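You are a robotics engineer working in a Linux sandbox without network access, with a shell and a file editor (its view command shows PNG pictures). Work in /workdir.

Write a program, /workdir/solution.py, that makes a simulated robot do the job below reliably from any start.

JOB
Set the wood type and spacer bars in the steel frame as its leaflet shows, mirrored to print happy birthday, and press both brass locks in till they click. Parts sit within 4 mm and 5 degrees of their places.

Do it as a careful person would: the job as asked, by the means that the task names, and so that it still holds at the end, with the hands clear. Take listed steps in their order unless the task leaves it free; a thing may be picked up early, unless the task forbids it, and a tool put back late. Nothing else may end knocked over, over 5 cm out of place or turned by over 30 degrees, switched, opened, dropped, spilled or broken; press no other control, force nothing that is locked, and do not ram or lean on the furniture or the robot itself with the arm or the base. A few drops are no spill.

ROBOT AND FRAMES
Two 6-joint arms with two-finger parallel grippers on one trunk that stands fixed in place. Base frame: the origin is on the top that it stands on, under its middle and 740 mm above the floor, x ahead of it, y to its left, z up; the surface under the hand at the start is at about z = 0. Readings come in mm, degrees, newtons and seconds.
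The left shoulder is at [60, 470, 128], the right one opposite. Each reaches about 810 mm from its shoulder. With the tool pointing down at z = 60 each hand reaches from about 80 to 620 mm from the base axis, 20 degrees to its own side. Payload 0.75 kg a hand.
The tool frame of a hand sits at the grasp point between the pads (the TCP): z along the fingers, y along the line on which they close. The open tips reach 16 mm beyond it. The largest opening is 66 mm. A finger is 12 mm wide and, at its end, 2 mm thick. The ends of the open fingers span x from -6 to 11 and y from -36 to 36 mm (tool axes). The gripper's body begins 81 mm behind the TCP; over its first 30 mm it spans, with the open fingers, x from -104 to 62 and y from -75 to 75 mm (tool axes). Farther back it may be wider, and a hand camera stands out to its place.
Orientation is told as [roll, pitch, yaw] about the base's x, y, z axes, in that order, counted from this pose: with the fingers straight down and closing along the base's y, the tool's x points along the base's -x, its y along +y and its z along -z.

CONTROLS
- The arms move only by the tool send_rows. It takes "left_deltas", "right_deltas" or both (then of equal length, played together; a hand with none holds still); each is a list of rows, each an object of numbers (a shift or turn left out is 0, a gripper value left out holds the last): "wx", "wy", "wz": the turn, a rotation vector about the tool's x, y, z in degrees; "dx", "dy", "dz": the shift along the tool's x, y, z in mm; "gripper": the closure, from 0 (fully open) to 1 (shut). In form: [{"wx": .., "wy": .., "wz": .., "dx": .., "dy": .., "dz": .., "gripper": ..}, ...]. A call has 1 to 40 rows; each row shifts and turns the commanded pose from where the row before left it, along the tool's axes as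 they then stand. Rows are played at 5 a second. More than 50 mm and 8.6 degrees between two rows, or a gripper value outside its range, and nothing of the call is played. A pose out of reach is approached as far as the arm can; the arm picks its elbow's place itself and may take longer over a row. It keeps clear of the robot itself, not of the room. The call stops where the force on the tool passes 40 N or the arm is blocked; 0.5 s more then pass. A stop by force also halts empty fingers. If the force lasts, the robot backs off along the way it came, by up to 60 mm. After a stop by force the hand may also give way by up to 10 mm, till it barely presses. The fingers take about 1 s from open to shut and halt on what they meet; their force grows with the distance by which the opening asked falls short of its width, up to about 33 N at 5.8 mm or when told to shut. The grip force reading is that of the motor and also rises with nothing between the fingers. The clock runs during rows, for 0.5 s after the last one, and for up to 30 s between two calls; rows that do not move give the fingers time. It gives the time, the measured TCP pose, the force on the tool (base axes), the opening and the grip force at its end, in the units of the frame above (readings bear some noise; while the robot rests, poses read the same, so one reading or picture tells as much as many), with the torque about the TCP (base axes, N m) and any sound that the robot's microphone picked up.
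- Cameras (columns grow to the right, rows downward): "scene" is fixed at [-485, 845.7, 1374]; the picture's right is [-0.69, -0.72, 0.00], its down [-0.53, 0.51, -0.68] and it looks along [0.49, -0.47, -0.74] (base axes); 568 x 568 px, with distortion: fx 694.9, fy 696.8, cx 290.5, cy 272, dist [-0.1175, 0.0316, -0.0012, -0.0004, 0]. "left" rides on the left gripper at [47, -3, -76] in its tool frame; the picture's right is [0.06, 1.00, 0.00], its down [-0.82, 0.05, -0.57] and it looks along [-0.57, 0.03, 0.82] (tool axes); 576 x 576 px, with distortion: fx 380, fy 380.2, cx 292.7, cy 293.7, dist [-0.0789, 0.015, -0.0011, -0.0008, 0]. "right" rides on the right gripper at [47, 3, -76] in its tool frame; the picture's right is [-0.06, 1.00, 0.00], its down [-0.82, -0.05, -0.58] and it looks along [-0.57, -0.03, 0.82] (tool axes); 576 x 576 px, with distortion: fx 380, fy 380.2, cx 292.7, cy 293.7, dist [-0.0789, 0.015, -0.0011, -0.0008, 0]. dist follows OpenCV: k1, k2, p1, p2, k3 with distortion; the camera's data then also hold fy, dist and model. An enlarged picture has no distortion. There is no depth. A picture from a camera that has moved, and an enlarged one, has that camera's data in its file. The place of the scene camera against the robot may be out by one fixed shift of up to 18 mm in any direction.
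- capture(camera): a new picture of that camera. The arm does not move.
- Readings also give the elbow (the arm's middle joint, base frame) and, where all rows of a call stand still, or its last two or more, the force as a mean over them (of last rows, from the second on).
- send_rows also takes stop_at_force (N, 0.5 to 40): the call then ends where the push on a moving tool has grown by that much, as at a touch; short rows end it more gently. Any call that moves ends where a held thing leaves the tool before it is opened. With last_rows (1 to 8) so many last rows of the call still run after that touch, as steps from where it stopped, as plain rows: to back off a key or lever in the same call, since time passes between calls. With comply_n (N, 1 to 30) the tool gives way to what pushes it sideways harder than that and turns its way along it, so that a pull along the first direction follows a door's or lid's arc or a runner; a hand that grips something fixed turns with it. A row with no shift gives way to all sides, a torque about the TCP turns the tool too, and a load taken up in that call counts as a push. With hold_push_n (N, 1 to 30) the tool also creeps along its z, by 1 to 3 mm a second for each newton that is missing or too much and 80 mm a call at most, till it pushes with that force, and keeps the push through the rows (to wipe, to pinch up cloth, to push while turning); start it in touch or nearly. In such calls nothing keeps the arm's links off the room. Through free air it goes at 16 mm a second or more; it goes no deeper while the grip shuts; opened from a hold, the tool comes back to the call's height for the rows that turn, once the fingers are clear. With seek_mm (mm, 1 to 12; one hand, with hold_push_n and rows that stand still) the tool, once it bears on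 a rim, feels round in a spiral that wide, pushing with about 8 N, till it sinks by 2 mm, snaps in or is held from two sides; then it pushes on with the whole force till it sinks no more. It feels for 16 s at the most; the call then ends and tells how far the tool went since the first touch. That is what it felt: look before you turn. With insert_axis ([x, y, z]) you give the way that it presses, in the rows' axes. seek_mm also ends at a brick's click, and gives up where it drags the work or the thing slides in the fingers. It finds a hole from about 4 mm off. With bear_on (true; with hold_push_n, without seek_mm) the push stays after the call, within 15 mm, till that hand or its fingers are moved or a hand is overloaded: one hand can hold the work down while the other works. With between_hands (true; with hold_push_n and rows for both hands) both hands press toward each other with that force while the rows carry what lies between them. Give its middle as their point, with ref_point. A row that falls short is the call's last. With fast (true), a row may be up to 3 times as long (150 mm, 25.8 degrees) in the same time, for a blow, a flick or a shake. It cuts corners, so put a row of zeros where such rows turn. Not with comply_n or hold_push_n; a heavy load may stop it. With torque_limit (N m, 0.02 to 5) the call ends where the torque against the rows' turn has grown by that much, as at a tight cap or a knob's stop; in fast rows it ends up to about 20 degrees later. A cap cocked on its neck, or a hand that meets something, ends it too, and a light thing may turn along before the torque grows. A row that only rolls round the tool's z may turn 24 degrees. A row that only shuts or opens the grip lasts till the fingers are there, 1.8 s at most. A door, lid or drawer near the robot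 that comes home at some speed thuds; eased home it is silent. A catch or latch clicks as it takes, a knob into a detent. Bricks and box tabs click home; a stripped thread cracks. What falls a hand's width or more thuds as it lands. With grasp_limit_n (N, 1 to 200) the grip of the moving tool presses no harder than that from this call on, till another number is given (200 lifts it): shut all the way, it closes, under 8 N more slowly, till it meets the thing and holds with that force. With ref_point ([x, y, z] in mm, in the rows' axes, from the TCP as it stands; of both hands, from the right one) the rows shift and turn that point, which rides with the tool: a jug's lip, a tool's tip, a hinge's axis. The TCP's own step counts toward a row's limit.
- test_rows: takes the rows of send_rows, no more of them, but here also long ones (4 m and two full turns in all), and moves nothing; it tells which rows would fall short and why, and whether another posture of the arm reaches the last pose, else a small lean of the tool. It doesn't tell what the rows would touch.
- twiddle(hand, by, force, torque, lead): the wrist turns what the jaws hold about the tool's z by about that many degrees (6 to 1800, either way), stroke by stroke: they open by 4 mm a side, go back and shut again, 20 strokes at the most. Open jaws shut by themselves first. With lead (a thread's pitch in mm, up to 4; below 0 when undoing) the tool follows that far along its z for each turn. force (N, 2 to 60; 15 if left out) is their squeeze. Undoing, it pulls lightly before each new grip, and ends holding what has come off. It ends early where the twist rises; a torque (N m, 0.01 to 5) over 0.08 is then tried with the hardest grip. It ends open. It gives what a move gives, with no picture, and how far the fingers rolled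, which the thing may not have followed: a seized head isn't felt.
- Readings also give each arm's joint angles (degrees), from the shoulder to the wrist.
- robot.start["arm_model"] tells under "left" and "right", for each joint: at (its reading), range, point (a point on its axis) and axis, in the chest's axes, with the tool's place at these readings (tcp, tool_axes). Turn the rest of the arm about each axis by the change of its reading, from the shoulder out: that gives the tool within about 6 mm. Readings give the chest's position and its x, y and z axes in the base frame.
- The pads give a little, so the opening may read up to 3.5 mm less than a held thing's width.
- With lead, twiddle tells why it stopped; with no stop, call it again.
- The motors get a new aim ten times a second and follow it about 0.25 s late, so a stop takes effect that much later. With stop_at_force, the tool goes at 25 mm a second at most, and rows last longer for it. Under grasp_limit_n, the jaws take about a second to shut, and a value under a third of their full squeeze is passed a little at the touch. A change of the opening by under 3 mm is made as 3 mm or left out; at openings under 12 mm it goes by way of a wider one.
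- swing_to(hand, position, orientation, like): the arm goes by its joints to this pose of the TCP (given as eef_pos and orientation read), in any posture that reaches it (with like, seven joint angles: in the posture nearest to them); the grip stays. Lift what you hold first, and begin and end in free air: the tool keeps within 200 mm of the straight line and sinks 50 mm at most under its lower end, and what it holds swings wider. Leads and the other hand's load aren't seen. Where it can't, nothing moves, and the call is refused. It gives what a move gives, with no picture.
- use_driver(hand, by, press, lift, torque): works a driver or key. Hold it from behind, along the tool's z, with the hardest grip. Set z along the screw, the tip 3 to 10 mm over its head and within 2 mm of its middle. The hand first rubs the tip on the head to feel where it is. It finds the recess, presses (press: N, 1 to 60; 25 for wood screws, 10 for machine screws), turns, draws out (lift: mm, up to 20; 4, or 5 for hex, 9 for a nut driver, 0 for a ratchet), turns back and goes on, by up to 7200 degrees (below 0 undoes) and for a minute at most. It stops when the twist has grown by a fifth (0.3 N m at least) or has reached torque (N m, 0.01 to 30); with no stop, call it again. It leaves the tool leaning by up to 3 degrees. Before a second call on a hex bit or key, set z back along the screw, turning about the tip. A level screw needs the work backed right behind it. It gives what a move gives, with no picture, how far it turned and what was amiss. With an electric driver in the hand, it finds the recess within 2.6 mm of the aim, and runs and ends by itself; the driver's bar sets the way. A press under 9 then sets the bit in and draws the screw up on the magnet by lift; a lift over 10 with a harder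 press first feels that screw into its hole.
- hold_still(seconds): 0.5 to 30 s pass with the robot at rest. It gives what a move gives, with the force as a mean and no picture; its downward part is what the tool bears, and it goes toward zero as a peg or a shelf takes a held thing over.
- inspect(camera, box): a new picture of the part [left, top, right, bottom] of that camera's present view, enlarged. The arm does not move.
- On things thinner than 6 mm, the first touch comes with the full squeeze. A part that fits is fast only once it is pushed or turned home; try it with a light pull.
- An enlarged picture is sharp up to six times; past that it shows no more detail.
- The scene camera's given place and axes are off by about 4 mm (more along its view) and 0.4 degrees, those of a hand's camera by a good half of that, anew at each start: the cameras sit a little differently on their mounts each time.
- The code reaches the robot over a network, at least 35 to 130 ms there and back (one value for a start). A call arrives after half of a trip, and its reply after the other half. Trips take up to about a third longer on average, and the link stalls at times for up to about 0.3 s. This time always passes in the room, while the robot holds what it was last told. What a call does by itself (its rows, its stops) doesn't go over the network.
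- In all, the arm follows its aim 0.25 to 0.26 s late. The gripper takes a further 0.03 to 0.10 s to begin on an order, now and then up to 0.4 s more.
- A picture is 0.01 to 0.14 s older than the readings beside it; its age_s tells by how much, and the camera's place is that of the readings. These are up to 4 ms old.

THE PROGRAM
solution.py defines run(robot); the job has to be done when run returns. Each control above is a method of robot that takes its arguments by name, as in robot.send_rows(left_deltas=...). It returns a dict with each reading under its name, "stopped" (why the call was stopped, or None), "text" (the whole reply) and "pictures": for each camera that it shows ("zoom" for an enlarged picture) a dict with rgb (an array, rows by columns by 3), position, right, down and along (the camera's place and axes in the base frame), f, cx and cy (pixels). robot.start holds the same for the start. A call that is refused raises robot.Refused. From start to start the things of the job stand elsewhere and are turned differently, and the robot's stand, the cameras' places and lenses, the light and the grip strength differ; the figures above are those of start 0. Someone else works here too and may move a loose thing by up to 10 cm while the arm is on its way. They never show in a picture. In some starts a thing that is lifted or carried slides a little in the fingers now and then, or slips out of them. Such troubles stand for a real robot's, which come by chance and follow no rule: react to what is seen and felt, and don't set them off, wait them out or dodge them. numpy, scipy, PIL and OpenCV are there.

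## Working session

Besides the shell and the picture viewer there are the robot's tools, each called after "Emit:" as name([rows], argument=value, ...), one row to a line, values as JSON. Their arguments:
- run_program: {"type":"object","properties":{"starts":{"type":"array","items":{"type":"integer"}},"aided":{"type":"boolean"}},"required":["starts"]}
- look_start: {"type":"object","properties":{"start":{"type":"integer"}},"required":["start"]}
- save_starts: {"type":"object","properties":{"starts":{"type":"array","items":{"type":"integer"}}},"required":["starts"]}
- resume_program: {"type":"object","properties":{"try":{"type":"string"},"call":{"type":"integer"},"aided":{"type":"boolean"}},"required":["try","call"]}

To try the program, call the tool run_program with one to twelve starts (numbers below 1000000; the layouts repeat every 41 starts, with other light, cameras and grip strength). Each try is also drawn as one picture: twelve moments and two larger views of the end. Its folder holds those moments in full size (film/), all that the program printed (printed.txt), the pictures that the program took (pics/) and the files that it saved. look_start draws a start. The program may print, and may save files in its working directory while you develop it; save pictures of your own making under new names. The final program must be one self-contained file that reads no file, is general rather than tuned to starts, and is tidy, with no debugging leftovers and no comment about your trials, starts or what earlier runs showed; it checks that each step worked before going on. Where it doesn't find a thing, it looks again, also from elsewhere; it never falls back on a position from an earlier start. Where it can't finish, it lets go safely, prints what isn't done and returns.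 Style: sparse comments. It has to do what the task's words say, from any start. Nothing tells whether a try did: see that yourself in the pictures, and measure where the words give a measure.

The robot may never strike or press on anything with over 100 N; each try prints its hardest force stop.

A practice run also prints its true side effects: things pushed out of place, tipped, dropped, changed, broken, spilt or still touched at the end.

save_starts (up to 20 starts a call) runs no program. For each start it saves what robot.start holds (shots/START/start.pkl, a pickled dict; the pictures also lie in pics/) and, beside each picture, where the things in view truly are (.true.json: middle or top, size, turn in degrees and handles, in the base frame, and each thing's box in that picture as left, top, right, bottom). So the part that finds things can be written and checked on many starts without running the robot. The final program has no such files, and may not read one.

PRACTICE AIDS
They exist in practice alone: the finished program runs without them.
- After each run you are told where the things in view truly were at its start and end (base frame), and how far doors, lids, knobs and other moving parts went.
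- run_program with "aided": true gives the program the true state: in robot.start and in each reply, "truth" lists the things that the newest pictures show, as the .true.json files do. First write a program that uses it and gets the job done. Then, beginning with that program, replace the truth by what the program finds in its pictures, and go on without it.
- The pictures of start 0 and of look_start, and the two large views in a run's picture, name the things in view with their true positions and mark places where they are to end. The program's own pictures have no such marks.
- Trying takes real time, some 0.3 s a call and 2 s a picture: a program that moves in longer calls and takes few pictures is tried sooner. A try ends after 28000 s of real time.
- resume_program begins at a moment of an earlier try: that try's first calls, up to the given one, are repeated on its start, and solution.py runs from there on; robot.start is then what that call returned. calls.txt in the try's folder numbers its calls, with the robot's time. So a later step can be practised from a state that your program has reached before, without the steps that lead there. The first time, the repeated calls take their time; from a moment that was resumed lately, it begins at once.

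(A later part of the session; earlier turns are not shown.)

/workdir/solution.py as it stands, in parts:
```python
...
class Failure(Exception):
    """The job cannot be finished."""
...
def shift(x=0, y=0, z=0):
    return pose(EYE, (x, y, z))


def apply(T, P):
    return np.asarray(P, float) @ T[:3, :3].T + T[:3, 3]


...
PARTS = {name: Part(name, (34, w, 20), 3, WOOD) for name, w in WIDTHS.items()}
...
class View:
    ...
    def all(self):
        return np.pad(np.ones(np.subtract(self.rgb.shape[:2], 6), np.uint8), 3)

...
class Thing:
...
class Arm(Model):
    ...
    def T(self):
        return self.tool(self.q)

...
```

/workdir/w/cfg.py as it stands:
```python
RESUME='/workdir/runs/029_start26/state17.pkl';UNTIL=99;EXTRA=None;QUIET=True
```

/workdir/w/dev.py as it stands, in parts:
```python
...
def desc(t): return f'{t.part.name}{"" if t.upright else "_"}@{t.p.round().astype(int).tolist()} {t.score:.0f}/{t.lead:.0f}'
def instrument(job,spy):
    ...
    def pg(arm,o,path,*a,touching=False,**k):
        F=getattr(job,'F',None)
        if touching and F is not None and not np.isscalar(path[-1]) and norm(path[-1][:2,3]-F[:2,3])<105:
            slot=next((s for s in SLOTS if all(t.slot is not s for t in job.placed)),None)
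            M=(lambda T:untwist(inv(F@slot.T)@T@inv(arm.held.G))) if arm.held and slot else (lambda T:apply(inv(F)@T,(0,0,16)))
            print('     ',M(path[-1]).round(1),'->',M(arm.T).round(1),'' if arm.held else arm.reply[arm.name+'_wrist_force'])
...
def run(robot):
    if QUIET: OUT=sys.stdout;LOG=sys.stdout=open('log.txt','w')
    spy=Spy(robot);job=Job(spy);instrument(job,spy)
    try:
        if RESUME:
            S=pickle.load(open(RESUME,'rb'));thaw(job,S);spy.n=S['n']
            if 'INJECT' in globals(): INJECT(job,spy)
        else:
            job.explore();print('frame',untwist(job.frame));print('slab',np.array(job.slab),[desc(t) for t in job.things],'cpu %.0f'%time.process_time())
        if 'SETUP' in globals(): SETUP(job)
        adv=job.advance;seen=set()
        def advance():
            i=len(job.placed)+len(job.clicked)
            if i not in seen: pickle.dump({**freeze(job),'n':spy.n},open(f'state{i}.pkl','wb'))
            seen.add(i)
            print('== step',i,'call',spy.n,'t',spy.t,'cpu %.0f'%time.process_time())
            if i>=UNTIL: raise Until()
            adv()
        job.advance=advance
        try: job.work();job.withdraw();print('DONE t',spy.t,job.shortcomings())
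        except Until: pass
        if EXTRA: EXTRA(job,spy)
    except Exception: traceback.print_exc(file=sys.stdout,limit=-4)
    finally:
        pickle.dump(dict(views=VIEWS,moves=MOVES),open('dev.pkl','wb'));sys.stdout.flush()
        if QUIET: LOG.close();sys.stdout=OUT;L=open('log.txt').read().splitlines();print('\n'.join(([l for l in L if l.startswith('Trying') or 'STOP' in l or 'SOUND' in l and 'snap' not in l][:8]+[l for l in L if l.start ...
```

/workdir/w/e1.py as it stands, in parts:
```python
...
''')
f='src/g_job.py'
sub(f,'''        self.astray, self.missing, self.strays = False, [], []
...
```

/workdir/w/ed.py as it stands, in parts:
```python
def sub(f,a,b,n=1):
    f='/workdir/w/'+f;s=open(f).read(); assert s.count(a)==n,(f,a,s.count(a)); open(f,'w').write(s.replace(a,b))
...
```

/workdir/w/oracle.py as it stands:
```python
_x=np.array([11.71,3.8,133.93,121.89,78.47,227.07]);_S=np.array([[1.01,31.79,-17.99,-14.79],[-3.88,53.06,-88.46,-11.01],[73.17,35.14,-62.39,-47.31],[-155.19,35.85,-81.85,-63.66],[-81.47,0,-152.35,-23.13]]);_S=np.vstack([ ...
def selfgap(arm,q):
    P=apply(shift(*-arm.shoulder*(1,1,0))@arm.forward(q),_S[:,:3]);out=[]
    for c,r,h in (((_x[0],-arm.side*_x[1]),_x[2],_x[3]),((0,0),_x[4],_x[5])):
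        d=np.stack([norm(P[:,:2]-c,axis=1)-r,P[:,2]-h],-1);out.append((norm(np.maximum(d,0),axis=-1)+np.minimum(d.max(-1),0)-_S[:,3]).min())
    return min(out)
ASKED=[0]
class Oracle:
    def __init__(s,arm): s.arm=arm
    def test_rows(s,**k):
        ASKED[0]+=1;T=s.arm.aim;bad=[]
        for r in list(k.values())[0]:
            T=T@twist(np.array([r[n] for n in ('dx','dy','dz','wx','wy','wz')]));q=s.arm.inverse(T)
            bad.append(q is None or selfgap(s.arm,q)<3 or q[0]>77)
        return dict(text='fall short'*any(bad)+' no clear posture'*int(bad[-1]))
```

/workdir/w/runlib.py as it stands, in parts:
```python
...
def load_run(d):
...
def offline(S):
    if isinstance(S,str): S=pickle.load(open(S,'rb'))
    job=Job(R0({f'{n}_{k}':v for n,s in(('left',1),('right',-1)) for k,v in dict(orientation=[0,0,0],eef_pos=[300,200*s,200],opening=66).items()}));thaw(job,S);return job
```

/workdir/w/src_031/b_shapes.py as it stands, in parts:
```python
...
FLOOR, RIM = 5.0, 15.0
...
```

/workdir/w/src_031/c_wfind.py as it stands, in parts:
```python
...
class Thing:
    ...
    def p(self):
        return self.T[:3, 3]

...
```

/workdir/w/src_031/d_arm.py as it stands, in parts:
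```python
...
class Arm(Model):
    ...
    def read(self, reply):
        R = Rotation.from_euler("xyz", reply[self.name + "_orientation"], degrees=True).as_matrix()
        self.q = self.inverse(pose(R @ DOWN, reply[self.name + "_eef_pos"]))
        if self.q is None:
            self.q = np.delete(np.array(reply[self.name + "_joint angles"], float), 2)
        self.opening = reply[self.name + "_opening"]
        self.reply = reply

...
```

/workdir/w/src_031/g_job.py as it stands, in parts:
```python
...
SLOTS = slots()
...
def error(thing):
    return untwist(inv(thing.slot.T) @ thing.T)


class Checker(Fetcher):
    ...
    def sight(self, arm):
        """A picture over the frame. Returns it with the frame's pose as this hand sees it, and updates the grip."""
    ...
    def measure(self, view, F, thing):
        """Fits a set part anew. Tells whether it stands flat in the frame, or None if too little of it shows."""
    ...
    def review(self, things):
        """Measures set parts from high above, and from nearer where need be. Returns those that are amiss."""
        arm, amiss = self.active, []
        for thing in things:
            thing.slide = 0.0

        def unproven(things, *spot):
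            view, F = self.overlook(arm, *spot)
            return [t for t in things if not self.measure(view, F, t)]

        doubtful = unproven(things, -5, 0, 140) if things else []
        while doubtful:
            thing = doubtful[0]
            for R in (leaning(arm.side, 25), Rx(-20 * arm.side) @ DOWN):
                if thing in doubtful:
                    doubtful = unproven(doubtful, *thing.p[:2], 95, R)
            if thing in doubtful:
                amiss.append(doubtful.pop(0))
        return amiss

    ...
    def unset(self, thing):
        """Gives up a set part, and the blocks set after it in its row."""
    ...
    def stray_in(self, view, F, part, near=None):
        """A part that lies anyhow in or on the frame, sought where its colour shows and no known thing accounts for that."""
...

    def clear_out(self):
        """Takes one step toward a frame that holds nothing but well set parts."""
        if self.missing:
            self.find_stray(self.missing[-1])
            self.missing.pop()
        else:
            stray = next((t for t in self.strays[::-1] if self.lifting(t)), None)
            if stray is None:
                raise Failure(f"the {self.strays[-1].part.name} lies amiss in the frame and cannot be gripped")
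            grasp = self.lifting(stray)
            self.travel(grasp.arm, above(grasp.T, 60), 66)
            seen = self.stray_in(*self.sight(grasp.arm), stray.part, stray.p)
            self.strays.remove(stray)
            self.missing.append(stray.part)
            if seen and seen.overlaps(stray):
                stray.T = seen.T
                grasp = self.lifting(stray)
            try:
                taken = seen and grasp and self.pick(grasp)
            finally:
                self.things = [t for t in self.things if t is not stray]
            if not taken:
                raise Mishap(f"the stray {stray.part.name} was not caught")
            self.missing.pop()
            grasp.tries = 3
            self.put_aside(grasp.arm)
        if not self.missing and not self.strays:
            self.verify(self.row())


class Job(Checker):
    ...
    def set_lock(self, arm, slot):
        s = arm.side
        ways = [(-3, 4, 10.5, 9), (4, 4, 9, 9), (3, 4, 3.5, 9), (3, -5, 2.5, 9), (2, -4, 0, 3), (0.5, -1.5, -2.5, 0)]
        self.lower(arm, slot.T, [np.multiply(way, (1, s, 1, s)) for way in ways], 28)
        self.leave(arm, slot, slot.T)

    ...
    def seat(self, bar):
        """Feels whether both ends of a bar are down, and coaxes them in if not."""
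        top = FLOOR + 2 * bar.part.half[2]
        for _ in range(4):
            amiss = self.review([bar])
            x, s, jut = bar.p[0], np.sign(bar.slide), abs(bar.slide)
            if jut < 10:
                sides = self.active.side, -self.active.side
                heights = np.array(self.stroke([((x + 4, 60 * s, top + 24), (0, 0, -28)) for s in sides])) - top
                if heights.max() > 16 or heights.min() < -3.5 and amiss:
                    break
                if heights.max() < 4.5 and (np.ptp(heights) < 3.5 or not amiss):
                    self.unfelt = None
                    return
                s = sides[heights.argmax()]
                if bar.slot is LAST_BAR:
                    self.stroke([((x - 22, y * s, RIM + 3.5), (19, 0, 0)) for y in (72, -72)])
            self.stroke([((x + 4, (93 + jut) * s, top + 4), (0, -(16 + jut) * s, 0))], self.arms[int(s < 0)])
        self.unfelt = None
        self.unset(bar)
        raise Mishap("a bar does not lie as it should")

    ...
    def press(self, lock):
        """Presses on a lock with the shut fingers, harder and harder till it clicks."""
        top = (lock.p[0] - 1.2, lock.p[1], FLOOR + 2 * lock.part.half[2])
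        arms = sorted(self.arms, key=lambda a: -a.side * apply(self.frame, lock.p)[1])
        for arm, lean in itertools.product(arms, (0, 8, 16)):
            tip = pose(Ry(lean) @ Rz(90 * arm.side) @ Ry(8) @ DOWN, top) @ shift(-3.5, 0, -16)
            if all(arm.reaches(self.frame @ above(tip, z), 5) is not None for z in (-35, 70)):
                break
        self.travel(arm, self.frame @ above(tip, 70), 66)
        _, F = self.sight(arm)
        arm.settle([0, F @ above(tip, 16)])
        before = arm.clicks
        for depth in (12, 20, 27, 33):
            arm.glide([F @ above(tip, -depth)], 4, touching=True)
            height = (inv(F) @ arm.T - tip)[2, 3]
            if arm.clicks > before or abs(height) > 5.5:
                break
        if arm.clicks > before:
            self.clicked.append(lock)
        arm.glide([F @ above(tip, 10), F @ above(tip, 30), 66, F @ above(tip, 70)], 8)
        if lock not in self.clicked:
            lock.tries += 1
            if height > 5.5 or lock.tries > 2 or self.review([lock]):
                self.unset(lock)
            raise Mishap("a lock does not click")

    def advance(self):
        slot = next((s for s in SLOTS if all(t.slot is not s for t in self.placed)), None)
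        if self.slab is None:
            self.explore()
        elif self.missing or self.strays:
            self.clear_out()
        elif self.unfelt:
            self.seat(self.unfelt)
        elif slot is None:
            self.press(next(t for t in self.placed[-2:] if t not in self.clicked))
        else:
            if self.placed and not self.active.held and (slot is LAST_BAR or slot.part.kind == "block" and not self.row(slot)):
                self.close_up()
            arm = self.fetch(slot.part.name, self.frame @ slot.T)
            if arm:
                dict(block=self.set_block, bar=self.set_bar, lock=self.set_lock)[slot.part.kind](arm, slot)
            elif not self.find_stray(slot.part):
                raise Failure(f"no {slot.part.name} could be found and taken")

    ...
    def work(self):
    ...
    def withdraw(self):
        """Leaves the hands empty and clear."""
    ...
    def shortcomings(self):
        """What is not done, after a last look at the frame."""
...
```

```bash
cd /workdir/w; cat > /tmp/e.py <<'E'
exec(open('ed.py').read())
f='src/g_job.py'
sub(f,'''(3, -5, 2.5, 9), (2, -4, 0, 3), (0.5, -1.5, -2.5, 0)]''','''(3, -5, 2.5, 9), (1, -4, 0.5, 3), (-3.5, -1.5, 0.5, 0), (-2, -1.5, -2.5, 0)]''')
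sub(f,'''        top = (lock.p[0] - 1.2, lock.p[1], FLOOR + 2 * lock.part.half[2])
''','''        lock.tries += 1
        if lock.tries > 2:
            return self.unset(lock)
        top = (lock.p[0] - 1.2, lock.p[1], FLOOR + 2 * lock.part.half[2])
''')
sub(f,'(12, 20, 27, 33)','(12, 20, 26)')
sub(f,'''            lock.tries += 1
            if height > 5.5 or lock.tries > 2 or self.review([lock]):
''','''            if height > 5.5 or self.review([lock]) or error(lock)[0] > 1.8:
''')
sub(f,'''        for _ in range(4):
            amiss = self.review([bar])
''','''        while bar.tries < 4:
            bar.tries += 1
            amiss = self.review([bar])
''')
sub(f,'''                    self.unfelt = None
                    return
''','''                    self.unfelt, bar.tries = None, 0
                    return
''')
sub(f,'''                if thing in doubtful:
                    doubtful = unproven(doubtful, *thing.p[:2], 95, R)
''','''                with contextlib.suppress(Mishap):
                    doubtful = unproven(doubtful, *thing.p[:2], 95, R) if thing in doubtful else doubtful
''')
E
python3 /tmp/e.py; grep -n "astray" src/*.py; grep -n "def test\|def " oracle.py | head; awk '/== step 0/{f=1} f' ../runs/031_start78/log.txt | awk '/== step 17/{f=1} f' | cut -c1-150 | sed -n '12,80p'
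```

```text
src/g_job.py:33:        self.astray, self.unfelt = False, None
src/g_job.py:43:            self.astray = True
src/g_job.py:54:                self.frame, self.astray = level(fit.T, SLAB), False
src/g_job.py:387:        if self.astray:
2:def selfgap(arm,q):
9:    def __init__(s,arm): s.arm=arm
10:    def test_rows(s,**k):
  [522] stroke 8 left [16.  19.6 19.  20.2 19.6 20.  19.1 19.1]
  [524] sight F [271.7   0.1   9.2   0.1  -0.   -0.6] None
      meas Y True [-0.3  0.3  0.2] q0.79 
  [526] inspect bar@[421, 236, 16] 575/131 -> bar@[419, 236, 16] 605/172 whole 1.00
  [531] pick left True open 15.8/17.0 tilt 25 q [ 18.   4. 116.  29.  47. 108.] 
FAULT 2 (20, 0, 24, 12)
  [533] sight F [270.5  -1.    9.    0.   -0.2  -0.7] G [-0.1 -0.1 -0.5] pad [ 0.  39.1  4.2] q0.76
      [20. -0. 30.  0.  0. 12.] -> [19.1  1.8 28.3  0.1  0.2 11.9] 
      [20. -0. 24.  0.  0. 12.] -> [19.7  1.3 24.1  0.2  0.  11.8] 
== step 18 call 540 t 1285.9 cpu 195
  [542] sight F [271.8   0.2   9.3   0.1  -0.1  -0.7] None
      meas bar False [0. 0. 0.] q0.41 slide 10.0
  [544] sight F [271.5  -0.6  10.    0.1  -0.3  -0.8] None
      meas bar False [0. 0. 0.] q0.46 slide 12.0
  [546] sight F [271.5  -0.4   8.6   0.2   0.1  -0.7] None
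      meas bar False [0. 0. 0.] q0.31 slide 12.0
  [548] sight F [269.7  -0.4   7.5  -0.    0.1  -0.7] None
      [-41.2  76.8  23.6] -> [-41.9  77.1  21.9] [-0.3, 0.0, -1.5]
  [551] stroke 1 left [18.8]
  [553] sight F [271.7   0.2   9.2   0.1  -0.   -0.7] None
      meas bar False [0. 0. 0.] q0.41 slide 6.5
  [555] sight F [271.4  -0.9  10.1   0.1  -0.2  -0.7] None
      meas bar False [-0.8  1.2  0.3] q0.48 slide 8.5
  [557] sight F [271.5  -0.4   8.5   0.2   0.1  -0.7] None
      meas bar False [-0.8  1.2  0.3] q0.34 slide 8.5
  [559] sight F [270.5   0.4   8.5   0.1   0.4  -0.6] None
      [-42.1  59.8  15.6] -> [-53.1  57.4  14.3] [-3.8, 0.2, 0.1]
  [565] sight F [272.2  -1.1   8.6   0.    0.5  -0.8] None
      [-42.1 -59.8  15.6] -> [-39.8 -50.3  32.7] [-0.8, -3.0, 12.4]
  [568] stroke 2 right [11.3 29.6]
Trying again: a bar does not lie as it should
== step 17 call 568 t 1348.5 cpu 198
  [570] sight F [270.6  -0.4   8.9   0.    0.   -0.7] None
  [570] stray_in bar ('bar@[225, 0, 22] 547/0', array([-0.2, -0.1,  1. ]), np.float64(0.75))
== step 17 call 570 t 1351.8 cpu 203
  [572] sight F [271.6  -0.8   8.   -0.   -0.1  -0.8] None
  [572] stray_in bar ('bar@[229, -23, 39] 144/0', array([ 0. , -0.1,  1. ]), np.float64(0.65))
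  [576] pick right False open 33.0/17.0 tilt 5 q [ 71.  30.  69.  -2.  84. -19.] 
Trying again: the stray bar was not caught
== step 17 call 576 t 1395.8 cpu 225
  [578] sight F [270.7  -0.7   8.9   0.    0.1  -0.7] None
  [578] stray_in bar ('bar@[225, -1, 22] 575/0', array([-0.2, -0. ,  1. ]), np.float64(0.78))
== step 17 call 578 t 1400.2 cpu 229
Traceback (most recent call last):
  File "solution.py", line 1945, in work
    self.advance()
    ~~~~~~~~~~~~^^
  File "solution.py", line 2064, in advance
    adv()
    ~~~^^
  File "solution.py", line 1900, in advance
    self.clear_out()
    ~~~~~~~~~~~~~~^^
  File "solution.py", line 1721, in clear_out
    raise Failure(f"the {self.strays[-1].part.name} lies amiss in the frame and cannot be gripped")
<run_path>.Failure: the bar lies amiss in the frame and cannot be gripped
```

```bash
cd /workdir/w; cat > /tmp/e.py <<'E'
exec(open('ed.py').read())
f='src/g_job.py'
sub(f,'''    def clear_out(self):''','''    def next_slot(self):
        return next((s for s in SLOTS if all(t.slot is not s for t in self.placed)), None)

    def readmit(self, stray):
        """A bar that cannot be gripped but lies about in its place is left there, to be coaxed in."""
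        slot, (x, y, _) = self.next_slot(), apply(inv(self.frame), stray.p)
        askew = abs(stray.T[:3, 1] @ self.frame[:3, 0]) > 0.12
        if not stray.part is slot.part is PARTS["bar"] or askew or norm((x, y) - slot.p[:2]) > 30:
            raise Failure(f"the {stray.part.name} lies amiss in the frame and cannot be gripped")
        self.strays.remove(stray)
        self.things = [t for t in self.things if t is not stray]
        self.unfelt = Thing(slot.part, shift(x, 0, slot.p[2]), slot=slot)
        self.placed.append(self.unfelt)

    def clear_out(self):''')
sub(f,'''                raise Failure(f"the {self.strays[-1].part.name} lies amiss in the frame and cannot be gripped")
''','''                return self.readmit(self.strays[-1])
''')
sub(f,'''        slot = next((s for s in SLOTS if all(t.slot is not s for t in self.placed)), None)
        if self.slab''','''        slot = self.next_slot()
        if self.slab''')
sub('dev.py','''slot=next((s for s in SLOTS if all(t.slot is not s for t in job.placed)),None)''','slot=job.next_slot()')
sub('dev.py','''        try: job.work();job.withdraw();print('DONE t',spy.t,job.shortcomings())
        except Until: pass
''','''        try: job.work();job.withdraw();print('DONE t',spy.t,job.shortcomings())
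        except Until: pass
        except Exception: traceback.print_exc(file=sys.stdout,limit=-4);job.withdraw();print('FAILED t',spy.t,job.shortcomings())
''')
E
python3 /tmp/e.py; echo "RESUME=None;UNTIL=99;EXTRA=None;QUIET=True" > cfg.py; python3 build.py dev.py cfg.py; python3 -c "import ast;ast.parse(open('../solution.py').read())"; cat > /tmp/t.py <<'E'
exec(open('runlib.py').read())
V,_=load_run('../runs/031_start78');v=V[578];job=offline(v.state);arm=job.active;arm.view=lambda:v
s=job.stray_in(*job.sight(arm),PARTS['bar']);print(desc(s));job.things.append(s);job.strays=[s];job.missing=[];job.readmit(s);print(job.placed[-1].p,job.unfelt,len(job.placed))
V,_=load_run('../runs/031_start40')
for n in (277,279,281,283):
    v=V[n];job=offline(v.state);arm=job.active;arm.view=lambda:v;t=job.placed[-1];t.slide=0;print(job.measure(*job.sight(arm),t),t.slide)
E
python3 /tmp/t.py
```

```text
bar@[225, -1, 22] 575/0
[-46.05   0.    12.5 ] <__main__.Thing object at 0x7f90d1bf8d70> 18
True 1.5
True 1.5
True 1.5
True 1.5
```

Emit:
run_program(starts=[59,64,71,74,79,67,61,62,81,93,77,119])

```text
start 59: the program ran to its end; ended at 1484 s after 598 calls; force stops 0; side effects: none; picture: runs/032_start59/film.png
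truly, at the start (base frame, mm): steel type frame middle [325.0, 0.0, 17.0], turned -90.0 degrees; flower block middle [494.0, 55.0, 21.0], turned -43.0 degrees; letter h block middle [41.0, -169.0, 12.0], turned -11.0 degrees; letter a block middle [183.0, 355.0, 18.0], turned 96.0 degrees; letter p block middle [401.0, -238.0, 21.0], turned -60.0 degrees; letter p block middle [243.0, 316.0, 21.0], turned 176.0 degrees; letter y block middle [266.0, -208.0, 21.0], turned 88.0 degrees; flower block middle [317.0, 300.0, 21.0], turned 71.0 degrees; letter b block middle [208.0, -127.0, 21.0], turned 93.0 degrees; letter i block middle [337.0, 234.0, 21.0], turned -71.0 degrees; letter r block middle [445.0, -293.0, 21.0], turned 52.0 degrees; letter t block middle [115.0, 224.0, 12.0], turned -176.0 degrees; letter h block middle [494.0, -236.0, 21.0], turned 36.0 degrees; letter d block middle [217.0, 266.0, 21.0], turned 97.0 degrees; letter a block middle [137.0, -85.0, 12.0], turned 123.0 degrees; letter y block middle [493.0, 188.0, 21.0], turned -148.0 degrees
truly, at the end (base frame, mm): steel type frame middle [326.0, 0.0, 17.0], turned -90.0 degrees; flower block middle [358.0, -68.0, 25.0], turned -90.0 degrees; letter h block middle [307.0, 4.0, 25.0], turned -90.0 degrees; letter a block middle [358.0, -20.0, 25.0], turned -90.0 degrees; letter p block middle [358.0, 22.0, 25.0], turned -90.0 degrees; letter p block middle [358.0, 2.0, 25.0], turned -90.0 degrees; letter y block middle [307.0, 71.0, 25.0], turned -90.0 degrees; flower block middle [358.0, 67.0, 25.0], turned 90.0 degrees; letter b block middle [307.0, -71.0, 25.0], turned -90.0 degrees; letter i block middle [307.0, -55.0, 25.0], turned 90.0 degrees; letter r block middle [307.0,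 -37.0, 25.0], turned -90.0 degrees; letter t block middle [307.0, -17.0, 25.0], turned -90.0 degrees; letter h block middle [358.0, -43.0, 25.0], turned 90.0 degrees; letter d block middle [307.0, 27.0, 25.0], turned -90.0 degrees; letter a block middle [307.0, 49.0, 25.0], turned -90.0 degrees; letter y block middle [358.0, 43.0, 25.0], turned -90.0 degrees
== step 21 call 589 t 1460.8 cpu 206
DONE t 1481.6 []

start 64: the program ran to its end; ended at 1360 s after 541 calls; force stops 0; side effects: none; picture: runs/032_start64/film.png
truly, at the start (base frame, mm): steel type frame middle [325.0, 0.0, 17.0], turned -90.0 degrees; flower block middle [322.0, 213.0, 21.0], turned -94.0 degrees; letter h block middle [102.0, -66.0, 12.0], turned 70.0 degrees; letter a block middle [93.0, 242.0, 12.0], turned 66.0 degrees; letter p block middle [420.0, -384.0, 21.0], turned -111.0 degrees; letter p block middle [169.0, 252.0, 10.0], turned -62.0 degrees; letter y block middle [284.0, -259.0, 21.0], turned -100.0 degrees; flower block middle [361.0, 398.0, 21.0], turned -116.0 degrees; letter b block middle [268.0, -349.0, 21.0], turned 141.0 degrees; letter i block middle [343.0, 171.0, 21.0], turned 65.0 degrees; letter r block middle [433.0, -245.0, 21.0], turned 117.0 degrees; letter t block middle [237.0, 175.0, 21.0], turned -151.0 degrees; letter h block middle [313.0, -413.0, 17.0], turned -142.0 degrees; letter d block middle [228.0, 372.0, 21.0], turned 144.0 degrees; letter a block middle [294.0, -209.0, 21.0], turned -162.0 degrees; letter y block middle [480.0, 83.0, 21.0], turned -111.0 degrees
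truly, at the end (base frame, mm): steel type frame middle [326.0, -1.0, 17.0], turned -90.0 degrees; flower block middle [359.0, 66.0, 25.0], turned 90.0 degrees; letter h block middle [358.0, -43.0, 25.0], turned 90.0 degrees; letter a block middle [359.0, -20.0, 25.0], turned -90.0 degrees; letter p block middle [359.0, 2.0, 25.0], turned -90.0 degrees; letter p block middle [359.0, 22.0, 25.0], turned -90.0 degrees; letter y block middle [308.0, 71.0, 25.0], turned -90.0 degrees; flower block middle [358.0, -69.0, 25.0], turned -90.0 degrees; letter b block middle [307.0, -72.0, 25.0], turned -90.0 degrees; letter i block middle [307.0, -55.0, 25.0], turned -90.0 degrees; letter r block middle [307.0, -39.0, 25.0], turned -90.0 degrees; letter t block middle [308.0, -18.0, 25.0], turned -90.0 degrees; letter h block middle [308.0, 2.0, 25.0], turned 90.0 degrees; letter d block middle [308.0, 25.0, 25.0], turned -90.0 degrees; letter a block middle [308.0, 47.0, 25.0], turned -90.0 degrees; letter y block middle [359.0, 42.0, 25.0], turned -90.0 degrees
== step 21 call 533 t 1339.2 cpu 203
DONE t 1357.5 []

start 71: the program ran to its end; ended at 1528 s after 594 calls; force stops 0; side effects: none; picture: runs/032_start71/film.png
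truly, at the start (base frame, mm): steel type frame middle [325.0, 0.0, 17.0], turned -90.0 degrees; flower block middle [329.0, 268.0, 21.0], turned -119.0 degrees; letter h block middle [272.0, -272.0, 21.0], turned -175.0 degrees; letter a block middle [281.0, 200.0, 21.0], turned -51.0 degrees; letter p block middle [499.0, -11.0, 21.0], turned -97.0 degrees; letter p block middle [178.0, 337.0, 16.0], turned 90.0 degrees; letter y block middle [165.0, -200.0, 10.0], turned -27.0 degrees; flower block middle [345.0, 159.0, 21.0], turned 85.0 degrees; letter b block middle [172.0, -158.0, 11.0], turned 180.0 degrees; letter i block middle [403.0, 352.0, 21.0], turned 6.0 degrees; letter r block middle [502.0, -173.0, 21.0], turned -77.0 degrees; letter t block middle [280.0, 409.0, 18.0], turned -22.0 degrees; letter h block middle [430.0, -371.0, 21.0], turned 155.0 degrees; letter d block middle [96.0, 249.0, 12.0], turned -127.0 degrees; letter a block middle [261.0, -383.0, 21.0], turned -53.0 degrees; letter y block middle [468.0, 51.0, 21.0], turned -2.0 degrees
truly, at the end (base frame, mm): steel type frame middle [326.0, 0.0, 17.0], turned -90.0 degrees; flower block middle [358.0, 67.0, 25.0], turned -90.0 degrees; letter h block middle [307.0, 4.0, 25.0], turned 90.0 degrees; letter a block middle [307.0, 49.0, 25.0], turned -90.0 degrees; letter p block middle [358.0, 2.0, 25.0], turned -90.0 degrees; letter p block middle [358.0, 22.0, 25.0], turned -90.0 degrees; letter y block middle [307.0, 71.0, 25.0], turned -90.0 degrees; flower block middle [358.0, -68.0, 25.0], turned -90.0 degrees; letter b block middle [307.0, -72.0, 25.0], turned -90.0 degrees; letter i block middle [307.0, -55.0, 25.0], turned 90.0 degrees; letter r block middle [307.0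, -38.0, 25.0], turned -90.0 degrees; letter t block middle [307.0, -17.0, 25.0], turned -90.0 degrees; letter h block middle [358.0, -43.0, 25.0], turned 90.0 degrees; letter d block middle [307.0, 26.0, 25.0], turned -90.0 degrees; letter a block middle [358.0, -20.0, 25.0], turned -90.0 degrees; letter y block middle [358.0, 42.0, 25.0], turned -90.0 degrees
== step 21 call 585 t 1505.6 cpu 213
DONE t 1525.8 []

start 74: the program ran to its end; ended at 2615 s after 3264 calls; force stops 0; side effects: none; picture: runs/032_start74/film.png
truly, at the start (base frame, mm): steel type frame middle [325.0, 0.0, 17.0], turned -90.0 degrees; flower block middle [424.0, 378.0, 21.0], turned -70.0 degrees; letter a block middle [137.0, 348.0, 12.0], turned -77.0 degrees; letter p block middle [414.0, -211.0, 21.0], turned 76.0 degrees; letter p block middle [183.0, 424.0, 10.0], turned 91.0 degrees; letter y block middle [287.0, -294.0, 21.0], turned -61.0 degrees; flower block middle [502.0, 222.0, 21.0], turned 177.0 degrees; letter b block middle [176.0, -137.0, 16.0], turned 62.0 degrees; letter i block middle [491.0, 13.0, 21.0], turned -21.0 degrees; letter r block middle [559.0, -274.0, 11.0], turned -157.0 degrees; letter t block middle [144.0, 261.0, 12.0], turned -145.0 degrees; letter h block middle [484.0, -40.0, 21.0], turned -155.0 degrees; letter d block middle [305.0, 218.0, 21.0], turned -4.0 degrees; letter a block middle [130.0, -196.0, 12.0], turned -21.0 degrees; letter y block middle [345.0, 289.0, 21.0], turned -62.0 degrees; spacer bar middle [397.0, 240.0, 17.0], turned -90.0 degrees
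truly, at the end (base frame, mm): steel type frame middle [325.0, 0.0, 17.0], turned -90.0 degrees; flower block middle [424.0, 378.0, 21.0], turned -70.0 degrees; letter h block middle [348.0, -43.0, 25.0], turned 90.0 degrees; letter a block middle [350.0, -20.0, 25.0], turned -90.0 degrees; letter p block middle [347.0, 2.0, 25.0], turned -90.0 degrees; letter p block middle [182.0, 423.0, 10.0], turned 102.0 degrees; letter y block middle [287.0, -294.0, 21.0], turned -61.0 degrees; flower block middle [351.0, -68.0, 25.0], turned 90.0 degrees; letter b block middle [175.0, -137.0, 16.0], turned 62.0 degrees; letter i block middle [491.0, 13.0, 21.0], turned -21.0 degrees; letter r block middle [301.0, -192.0, 21.0], turned -179.0 degrees; letter t block middle [144.0, 261.0, 12.0], turned -145.0 degrees; letter h block middle [484.0, -40.0, 21.0], turned -155.0 degrees; letter d block middle [305.0, 218.0, 21.0], turned -4.0 degrees; letter a block middle [130.0, -196.0, 12.0], turned -21.0 degrees; letter y block middle [345.0, 289.0, 21.0], turned -62.0 degrees
Trying again: something is in the hand's way
Trying again: something is in the hand's way
Trying again: something is in the hand's way
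Trying again: something is in the hand's way
Trying again: something is in the hand's way
== step 5 call 698 t 1071.2 cpu 372
FAILED t 2610.6 ['the P is not set', 'the Y is not set', 'the flower is not set', 'the bar is not set', 'the B is not set', 'the I is not set', 'the R is not set', 'the T is not set', 'the H is not set', 'the D is not set', 'the A is not set', 'the Y is not set', 'the bar is not set', 'the lock is not set', 'the lock is not set', 'a lock has not clicked', 'a lock has not clicked', 'the flower looks out of place', 'the H looks out of place', 'the A looks out of place', 'the P looks out of place']

start 79: the program ran to its end; ended at 1412 s after 553 calls; force stops 0; side effects: none; picture: runs/032_start79/film.png
truly, at the start (base frame, mm): steel type frame middle [325.0, -50.0, 17.0], turned -90.0 degrees; flower block middle [466.0, 243.0, 21.0], turned -163.0 degrees; letter h block middle [283.0, -368.0, 21.0], turned 120.0 degrees; letter a block middle [66.0, 282.0, 12.0], turned 102.0 degrees; letter p block middle [511.0, -321.0, 21.0], turned -115.0 degrees; letter p block middle [272.0, 239.0, 21.0], turned 83.0 degrees; letter y block middle [125.0, -253.0, 12.0], turned -149.0 degrees; flower block middle [340.0, 348.0, 21.0], turned -50.0 degrees; letter b block middle [221.0, -394.0, 21.0], turned 120.0 degrees; letter i block middle [505.0, 157.0, 21.0], turned -154.0 degrees; letter r block middle [496.0, -257.0, 21.0], turned -130.0 degrees; letter t block middle [241.0, 291.0, 21.0], turned -136.0 degrees; letter h block middle [481.0, -401.0, 21.0], turned -61.0 degrees; letter d block middle [274.0, 372.0, 11.0], turned -78.0 degrees; letter a block middle [62.0, -108.0, 12.0], turned 134.0 degrees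; letter y block middle [545.0, 225.0, 17.0], turned 57.0 degrees
truly, at the end (base frame, mm): steel type frame middle [326.0, -50.0, 17.0], turned -90.0 degrees; flower block middle [358.0, -118.0, 25.0], turned -90.0 degrees; letter h block middle [307.0, -46.0, 25.0], turned 90.0 degrees; letter a block middle [358.0, -69.0, 25.0], turned -90.0 degrees; letter p block middle [358.0, -48.0, 25.0], turned -90.0 degrees; letter p block middle [358.0, -28.0, 25.0], turned -90.0 degrees; letter y block middle [358.0, -7.0, 25.0], turned -90.0 degrees; flower block middle [358.0, 17.0, 25.0], turned 90.0 degrees; letter b block middle [307.0, -121.0, 25.0], turned -90.0 degrees; letter i block middle [307.0, -105.0, 25.0], turned 90.0 degrees; letter r block middle [307.0, -87.0, 25.0], turned -90.0 degrees; letter t block middle [307.0, -67.0, 25.0], turned -90.0 degrees; letter h block middle [358.0, -92.0, 25.0], turned -90.0 degrees; letter d block middle [307.0, -23.0, 25.0], turned -90.0 degrees; letter a block middle [307.0, 0.0, 25.0], turned -90.0 degrees; letter y block middle [307.0, 22.0, 25.0], turned -90.0 degrees
  STOP 509 stopped in row 8 (right hand): the held thing left the tool; the commanded pose is now the measured one
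Trying again: the lock slipped out of the hand
== step 21 call 545 t 1393.4 cpu 188
DONE t 1409.3 []

start 67: the program ran to its end; ended at 1372 s after 570 calls; force stops 0; side effects: none; picture: runs/032_start67/film.png
truly, at the start (base frame, mm): steel type frame middle [325.0, 0.0, 17.0], turned -90.0 degrees; flower block middle [411.0, 153.0, 21.0], turned 99.0 degrees; letter h block middle [238.0, -380.0, 21.0], turned -164.0 degrees; letter a block middle [193.0, 362.0, 21.0], turned 99.0 degrees; letter p block middle [338.0, -338.0, 21.0], turned 99.0 degrees; letter p block middle [119.0, 202.0, 12.0], turned -150.0 degrees; letter y block middle [161.0, -254.0, 10.0], turned -151.0 degrees; flower block middle [383.0, 212.0, 21.0], turned -126.0 degrees; letter b block middle [288.0, -393.0, 21.0], turned -176.0 degrees; letter r block middle [352.0, -142.0, 21.0], turned -131.0 degrees; letter t block middle [150.0, -109.0, 12.0], turned -71.0 degrees; letter h block middle [321.0, -216.0, 21.0], turned -78.0 degrees; letter d block middle [227.0, 277.0, 21.0], turned -121.0 degrees; letter a block middle [288.0, -293.0, 21.0], turned -102.0 degrees; letter y block middle [475.0, 144.0, 21.0], turned 154.0 degrees; spacer bar middle [387.0, 348.0, 17.0], turned -107.0 degrees
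truly, at the end (base frame, mm): steel type frame middle [326.0, -1.0, 17.0], turned -90.0 degrees; flower block middle [358.0, -68.0, 25.0], turned -90.0 degrees; letter h block middle [358.0, -43.0, 25.0], turned 90.0 degrees; letter a block middle [307.0, 48.0, 25.0], turned -90.0 degrees; letter p block middle [358.0, 22.0, 25.0], turned -90.0 degrees; letter p block middle [358.0, 2.0, 25.0], turned -90.0 degrees; letter y block middle [307.0, 71.0, 25.0], turned -90.0 degrees; flower block middle [358.0, 66.0, 25.0], turned -90.0 degrees; letter b block middle [307.0, -72.0, 25.0], turned -90.0 degrees; letter i block middle [307.0, -56.0, 25.0], turned -90.0 degrees; letter r block middle [307.0, -39.0, 25.0], turned -90.0 degrees; letter t block middle [307.0, -18.0, 25.0], turned -90.0 degrees; letter h block middle [307.0, 2.0, 25.0], turned 90.0 degrees; letter d block middle [307.0, 25.0, 25.0], turned -90.0 degrees; letter a block middle [358.0, -20.0, 25.0], turned -90.0 degrees; letter y block middle [358.0, 42.0, 25.0], turned -90.0 degrees
  STOP 200 stopped in row 7 (left hand): the held thing left the tool; the commanded pose is now the measured one
Trying again: the flower slipped out of the hand
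Trying again: a straight move is out of reach
  STOP 484 stopped in row 6 (right hand): the held thing left the tool; the commanded pose is now the measured one
Trying again: the lock slipped out of the hand
== step 21 call 562 t 1351.9 cpu 193
DONE t 1370.0 []

start 61: the program ran to its end; ended at 1342 s after 532 calls; force stops 0; side effects: none; picture: runs/032_start61/film.png
truly, at the start (base frame, mm): steel type frame middle [325.0, 50.0, 17.0], turned -90.0 degrees; flower block middle [322.0, 263.0, 21.0], turned -94.0 degrees; letter h block middle [237.0, -319.0, 21.0], turned 108.0 degrees; letter a block middle [230.0, 459.0, 18.0], turned -56.0 degrees; letter p block middle [476.0, -183.0, 21.0], turned 63.0 degrees; letter p block middle [194.0, 248.0, 21.0], turned -3.0 degrees; letter y block middle [296.0, -136.0, 21.0], turned -5.0 degrees; flower block middle [501.0, 301.0, 21.0], turned -67.0 degrees; letter b block middle [157.0, -353.0, 12.0], turned 14.0 degrees; letter i block middle [497.0, 63.0, 21.0], turned 121.0 degrees; letter r block middle [498.0, -89.0, 21.0], turned -82.0 degrees; letter h block middle [444.0, -77.0, 21.0], turned -26.0 degrees; letter a block middle [138.0, -56.0, 12.0], turned 175.0 degrees; letter y block middle [419.0, 244.0, 21.0], turned -10.0 degrees; spacer bar middle [365.0, 452.0, 16.0], turned -161.0 degrees; spacer bar middle [457.0, 290.0, 17.0], turned -90.0 degrees
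truly, at the end (base frame, mm): steel type frame middle [326.0, 49.0, 17.0], turned -90.0 degrees; flower block middle [358.0, 116.0, 25.0], turned 90.0 degrees; letter h block middle [307.0, 52.0, 25.0], turned -90.0 degrees; letter a block middle [307.0, 97.0, 25.0], turned -90.0 degrees; letter p block middle [358.0, 72.0, 25.0], turned -90.0 degrees; letter p block middle [358.0, 52.0, 25.0], turned -90.0 degrees; letter y block middle [358.0, 92.0, 25.0], turned -90.0 degrees; flower block middle [358.0, -18.0, 25.0], turned -90.0 degrees; letter b block middle [307.0, -22.0, 25.0], turned -90.0 degrees; letter i block middle [307.0, -5.0, 25.0], turned 90.0 degrees; letter r block middle [307.0, 11.0, 25.0], turned -90.0 degrees; letter t block middle [307.0, 32.0, 25.0], turned -90.0 degrees; letter h block middle [358.0, 7.0, 25.0], turned 90.0 degrees; letter d block middle [307.0, 75.0, 25.0], turned -90.0 degrees; letter a block middle [358.0, 30.0, 25.0], turned -90.0 degrees; letter y block middle [307.0, 120.0, 25.0], turned -90.0 degrees
== step 21 call 525 t 1325.4 cpu 171
DONE t 1339.0 []

start 62: the program ran to its end; ended at 1285 s after 522 calls; force stops 0; side effects: none; picture: runs/032_start62/film.png
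truly, at the start (base frame, mm): steel type frame middle [325.0, 0.0, 17.0], turned -90.0 degrees; flower block middle [357.0, 199.0, 21.0], turned -158.0 degrees; letter h block middle [116.0, -56.0, 12.0], turned -88.0 degrees; letter a block middle [237.0, 234.0, 21.0], turned 160.0 degrees; letter p block middle [480.0, 40.0, 21.0], turned -147.0 degrees; letter p block middle [300.0, -136.0, 21.0], turned 145.0 degrees; letter y block middle [201.0, -151.0, 21.0], turned 133.0 degrees; flower block middle [519.0, 302.0, 21.0], turned -4.0 degrees; letter b block middle [301.0, -230.0, 21.0], turned -93.0 degrees; letter i block middle [326.0, 327.0, 21.0], turned -29.0 degrees; letter r block middle [492.0, -111.0, 21.0], turned 61.0 degrees; letter t block middle [164.0, 215.0, 12.0], turned -128.0 degrees; letter d block middle [291.0, 385.0, 21.0], turned 16.0 degrees; letter a block middle [269.0, -297.0, 21.0], turned 75.0 degrees; letter y block middle [408.0, 160.0, 21.0], turned 88.0 degrees; spacer bar middle [382.0, 326.0, 17.0], turned 80.0 degrees
truly, at the end (base frame, mm): steel type frame middle [326.0, -1.0, 17.0], turned -90.0 degrees; flower block middle [358.0, 66.0, 25.0], turned -90.0 degrees; letter h block middle [358.0, -43.0, 25.0], turned -90.0 degrees; letter a block middle [358.0, -20.0, 25.0], turned -90.0 degrees; letter p block middle [358.0, 21.0, 25.0], turned -90.0 degrees; letter p block middle [358.0, 1.0, 25.0], turned -90.0 degrees; letter y block middle [358.0, 42.0, 25.0], turned -90.0 degrees; flower block middle [358.0, -68.0, 25.0], turned -90.0 degrees; letter b block middle [307.0, -72.0, 25.0], turned -90.0 degrees; letter i block middle [307.0, -55.0, 25.0], turned 90.0 degrees; letter r block middle [307.0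, -39.0, 25.0], turned -90.0 degrees; letter t block middle [307.0, -18.0, 25.0], turned -90.0 degrees; letter h block middle [307.0, 2.0, 25.0], turned 90.0 degrees; letter d block middle [307.0, 25.0, 25.0], turned -90.0 degrees; letter a block middle [307.0, 49.0, 25.0], turned -90.0 degrees; letter y block middle [307.0, 71.0, 25.0], turned -90.0 degrees
== step 21 call 511 t 1260.3 cpu 165
DONE t 1282.6 []

start 81: the program ran to its end; ended at 46 s after 22 calls; force stops 0; side effects: none; picture: runs/032_start81/film.png
truly, at the start (base frame, mm): steel type frame middle [325.0, -50.0, 17.0], turned -90.0 degrees; flower block middle [431.0, 259.0, 21.0], turned -39.0 degrees; letter h block middle [160.0, -136.0, 11.0], turned -9.0 degrees; letter a block middle [213.0, 304.0, 21.0], turned -83.0 degrees; letter p block middle [494.0, -400.0, 21.0], turned -44.0 degrees; letter p block middle [204.0, 248.0, 21.0], turned -9.0 degrees; letter y block middle [272.0, -396.0, 21.0], turned 65.0 degrees; flower block middle [411.0, 319.0, 21.0], turned -25.0 degrees; letter b block middle [69.0, -295.0, 12.0], turned -58.0 degrees; letter i block middle [314.0, 291.0, 21.0], turned -20.0 degrees; letter r block middle [478.0, -233.0, 21.0], turned 117.0 degrees; letter t block middle [136.0, 212.0, 12.0], turned -9.0 degrees; letter h block middle [327.0, -428.0, 21.0], turned -149.0 degrees; letter d block middle [296.0, 340.0, 21.0], turned 128.0 degrees; letter a block middle [53.0, -120.0, 12.0], turned -17.0 degrees; letter y block middle [322.0, 221.0, 21.0], turned -89.0 degrees
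truly, at the end (base frame, mm): steel type frame middle [325.0, -50.0, 17.0], turned -90.0 degrees; letter h block middle [160.0, -136.0, 11.0], turned -9.0 degrees; letter a block middle [213.0, 304.0, 21.0], turned -83.0 degrees; letter p block middle [204.0, 248.0, 21.0], turned -9.0 degrees; letter y block middle [272.0, -396.0, 21.0], turned 65.0 degrees; flower block middle [411.0, 319.0, 21.0], turned -25.0 degrees; letter b block middle [69.0, -295.0, 12.0], turned -58.0 degrees; letter r block middle [478.0, -233.0, 21.0], turned 117.0 degrees; letter t block middle [136.0, 212.0, 12.0], turned -9.0 degrees; letter h block middle [327.0, -428.0, 21.0], turned -149.0 degrees; letter a block middle [53.0, -120.0, 12.0], turned -17.0 degrees; spacer bar middle [368.0, 189.0, 17.0], turned -87.0 degrees; spacer bar middle [526.0, 210.0, 17.0], turned -178.0 degrees; spacer bar middle [397.0, -290.0, 17.0], turned -90.0 degrees; brass lock middle [510.0, 89.0, 16.0], turned -91.0 degrees; brass lock middle [343.0, -193.0, 16.0], turned -169.0 degrees
<run_path>.Failure: the frame's pictures disagree

start 93: the program ran to its end; ended at 1273 s after 536 calls; force stops 0; side effects: none; picture: runs/032_start93/film.png
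truly, at the start (base frame, mm): steel type frame middle [275.0, 0.0, 17.0], turned -90.0 degrees; flower block middle [321.0, 352.0, 21.0], turned 85.0 degrees; letter h block middle [19.0, -101.0, 12.0], turned 170.0 degrees; letter a block middle [188.0, 241.0, 21.0], turned 83.0 degrees; letter p block middle [422.0, -66.0, 21.0], turned -70.0 degrees; letter p block middle [218.0, 291.0, 21.0], turned -142.0 degrees; letter y block middle [186.0, -382.0, 21.0], turned 1.0 degrees; flower block middle [276.0, 411.0, 17.0], turned -178.0 degrees; letter b block middle [161.0, -243.0, 21.0], turned 73.0 degrees; letter r block middle [447.0, -174.0, 21.0], turned -23.0 degrees; letter t block middle [233.0, 375.0, 21.0], turned -160.0 degrees; letter h block middle [273.0, -226.0, 21.0], turned -179.0 degrees; letter d block middle [130.0, 194.0, 17.0], turned -80.0 degrees; letter a block middle [197.0, -329.0, 21.0], turned -86.0 degrees; letter y block middle [271.0, 342.0, 21.0], turned -2.0 degrees; spacer bar middle [344.0, 207.0, 17.0], turned -71.0 degrees
truly, at the end (base frame, mm): steel type frame middle [276.0, 0.0, 17.0], turned -90.0 degrees; flower block middle [308.0, 66.0, 25.0], turned -90.0 degrees; letter h block middle [308.0, -43.0, 25.0], turned 90.0 degrees; letter a block middle [257.0, 49.0, 25.0], turned -90.0 degrees; letter p block middle [308.0, 2.0, 25.0], turned -90.0 degrees; letter p block middle [308.0, 22.0, 25.0], turned -90.0 degrees; letter y block middle [308.0, 42.0, 25.0], turned -90.0 degrees; flower block middle [308.0, -68.0, 25.0], turned -90.0 degrees; letter b block middle [257.0, -71.0, 25.0], turned -90.0 degrees; letter i block middle [257.0, -55.0, 25.0], turned -90.0 degrees; letter r block middle [257.0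, -38.0, 25.0], turned -90.0 degrees; letter t block middle [257.0, -17.0, 25.0], turned -90.0 degrees; letter h block middle [257.0, 3.0, 25.0], turned 90.0 degrees; letter d block middle [257.0, 26.0, 25.0], turned -90.0 degrees; letter a block middle [308.0, -20.0, 25.0], turned -90.0 degrees; letter y block middle [257.0, 71.0, 25.0], turned -90.0 degrees
Trying again: the bar does not go in
== step 21 call 527 t 1251.0 cpu 192
DONE t 1270.4 []

start 77: the program ran to its end; ended at 1258 s after 529 calls; force stops 0; side effects: none; picture: runs/032_start77/film.png
truly, at the start (base frame, mm): steel type frame middle [325.0, 0.0, 17.0], turned -90.0 degrees; flower block middle [456.0, 132.0, 21.0], turned 107.0 degrees; letter h block middle [281.0, -372.0, 21.0], turned 82.0 degrees; letter a block middle [125.0, 169.0, 12.0], turned 92.0 degrees; letter p block middle [469.0, -95.0, 21.0], turned -69.0 degrees; letter p block middle [119.0, -63.0, 12.0], turned -75.0 degrees; letter y block middle [272.0, -261.0, 21.0], turned 71.0 degrees; flower block middle [347.0, 162.0, 21.0], turned 163.0 degrees; letter b block middle [221.0, -217.0, 21.0], turned 70.0 degrees; letter i block middle [337.0, 215.0, 21.0], turned -113.0 degrees; letter r block middle [423.0, -260.0, 21.0], turned 152.0 degrees; letter t block middle [78.0, 168.0, 12.0], turned -15.0 degrees; letter h block middle [428.0, -342.0, 21.0], turned -135.0 degrees; letter d block middle [257.0, 362.0, 21.0], turned -31.0 degrees; letter a block middle [135.0, -241.0, 12.0], turned -21.0 degrees; letter y block middle [402.0, 410.0, 18.0], turned 137.0 degrees
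truly, at the end (base frame, mm): steel type frame middle [326.0, -1.0, 17.0], turned -90.0 degrees; flower block middle [358.0, -68.0, 25.0], turned 90.0 degrees; letter h block middle [307.0, 2.0, 25.0], turned -90.0 degrees; letter a block middle [358.0, -20.0, 25.0], turned -90.0 degrees; letter p block middle [358.0, 22.0, 25.0], turned -90.0 degrees; letter p block middle [358.0, 2.0, 25.0], turned -90.0 degrees; letter y block middle [358.0, 42.0, 25.0], turned -90.0 degrees; flower block middle [358.0, 66.0, 25.0], turned -90.0 degrees; letter b block middle [307.0, -72.0, 25.0], turned -90.0 degrees; letter i block middle [307.0, -55.0, 25.0], turned -90.0 degrees; letter r block middle [307.0, -39.0, 25.0], turned -90.0 degrees; letter t block middle [307.0, -18.0, 25.0], turned -90.0 degrees; letter h block middle [358.0, -43.0, 25.0], turned 90.0 degrees; letter d block middle [307.0, 25.0, 25.0], turned -90.0 degrees; letter a block middle [307.0, 48.0, 25.0], turned -90.0 degrees; letter y block middle [307.0, 70.0, 25.0], turned -90.0 degrees
== step 21 call 520 t 1235.4 cpu 142
DONE t 1255.2 []

start 119: the program ran to its end; ended at 1334 s after 559 calls; force stops 0; side effects: none; picture: runs/032_start119/film.png
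truly, at the start (base frame, mm): steel type frame middle [275.0, 0.0, 17.0], turned -90.0 degrees; flower block middle [286.0, 226.0, 21.0], turned -89.0 degrees; letter h block middle [250.0, -316.0, 21.0], turned 53.0 degrees; letter p block middle [286.0, -261.0, 21.0], turned -88.0 degrees; letter p block middle [44.0, 224.0, 12.0], turned 62.0 degrees; letter y block middle [132.0, -158.0, 17.0], turned -94.0 degrees; flower block middle [372.0, 373.0, 21.0], turned -92.0 degrees; letter b block middle [42.0, -198.0, 12.0], turned 71.0 degrees; letter r block middle [454.0, -204.0, 21.0], turned 99.0 degrees; letter t block middle [90.0, 273.0, 12.0], turned -67.0 degrees; letter h block middle [391.0, -244.0, 21.0], turned -31.0 degrees; letter d block middle [132.0, 186.0, 17.0], turned 90.0 degrees; letter a block middle [225.0, -368.0, 21.0], turned -48.0 degrees; letter y block middle [330.0, 126.0, 21.0], turned 80.0 degrees; spacer bar middle [347.0, 240.0, 17.0], turned -90.0 degrees; spacer bar middle [424.0, 235.0, 17.0], turned 107.0 degrees
truly, at the end (base frame, mm): steel type frame middle [276.0, -1.0, 17.0], turned -90.0 degrees; flower block middle [308.0, 66.0, 25.0], turned 90.0 degrees; letter h block middle [308.0, -43.0, 25.0], turned -90.0 degrees; letter a block middle [257.0, 47.0, 25.0], turned -90.0 degrees; letter p block middle [308.0, 21.0, 25.0], turned -90.0 degrees; letter p block middle [308.0, 1.0, 25.0], turned -90.0 degrees; letter y block middle [308.0, 42.0, 25.0], turned -90.0 degrees; flower block middle [308.0, -69.0, 25.0], turned 90.0 degrees; letter b block middle [257.0, -72.0, 25.0], turned -90.0 degrees; letter i block middle [257.0, -56.0, 25.0], turned 90.0 degrees; letter r block middle [257.0, -39.0, 25.0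], turned -90.0 degrees; letter t block middle [257.0, -19.0, 25.0], turned -90.0 degrees; letter h block middle [257.0, 2.0, 25.0], turned -90.0 degrees; letter d block middle [257.0, 24.0, 25.0], turned -90.0 degrees; letter a block middle [308.0, -20.0, 25.0], turned -90.0 degrees; letter y block middle [257.0, 70.0, 25.0], turned -90.0 degrees
  STOP 401 stopped in row 9 (left hand): the held thing left the tool; the commanded pose is now the measured one
Trying again: the A slipped out of the hand
== step 21 call 550 t 1311.7 cpu 186
DONE t 1331.0 []
```

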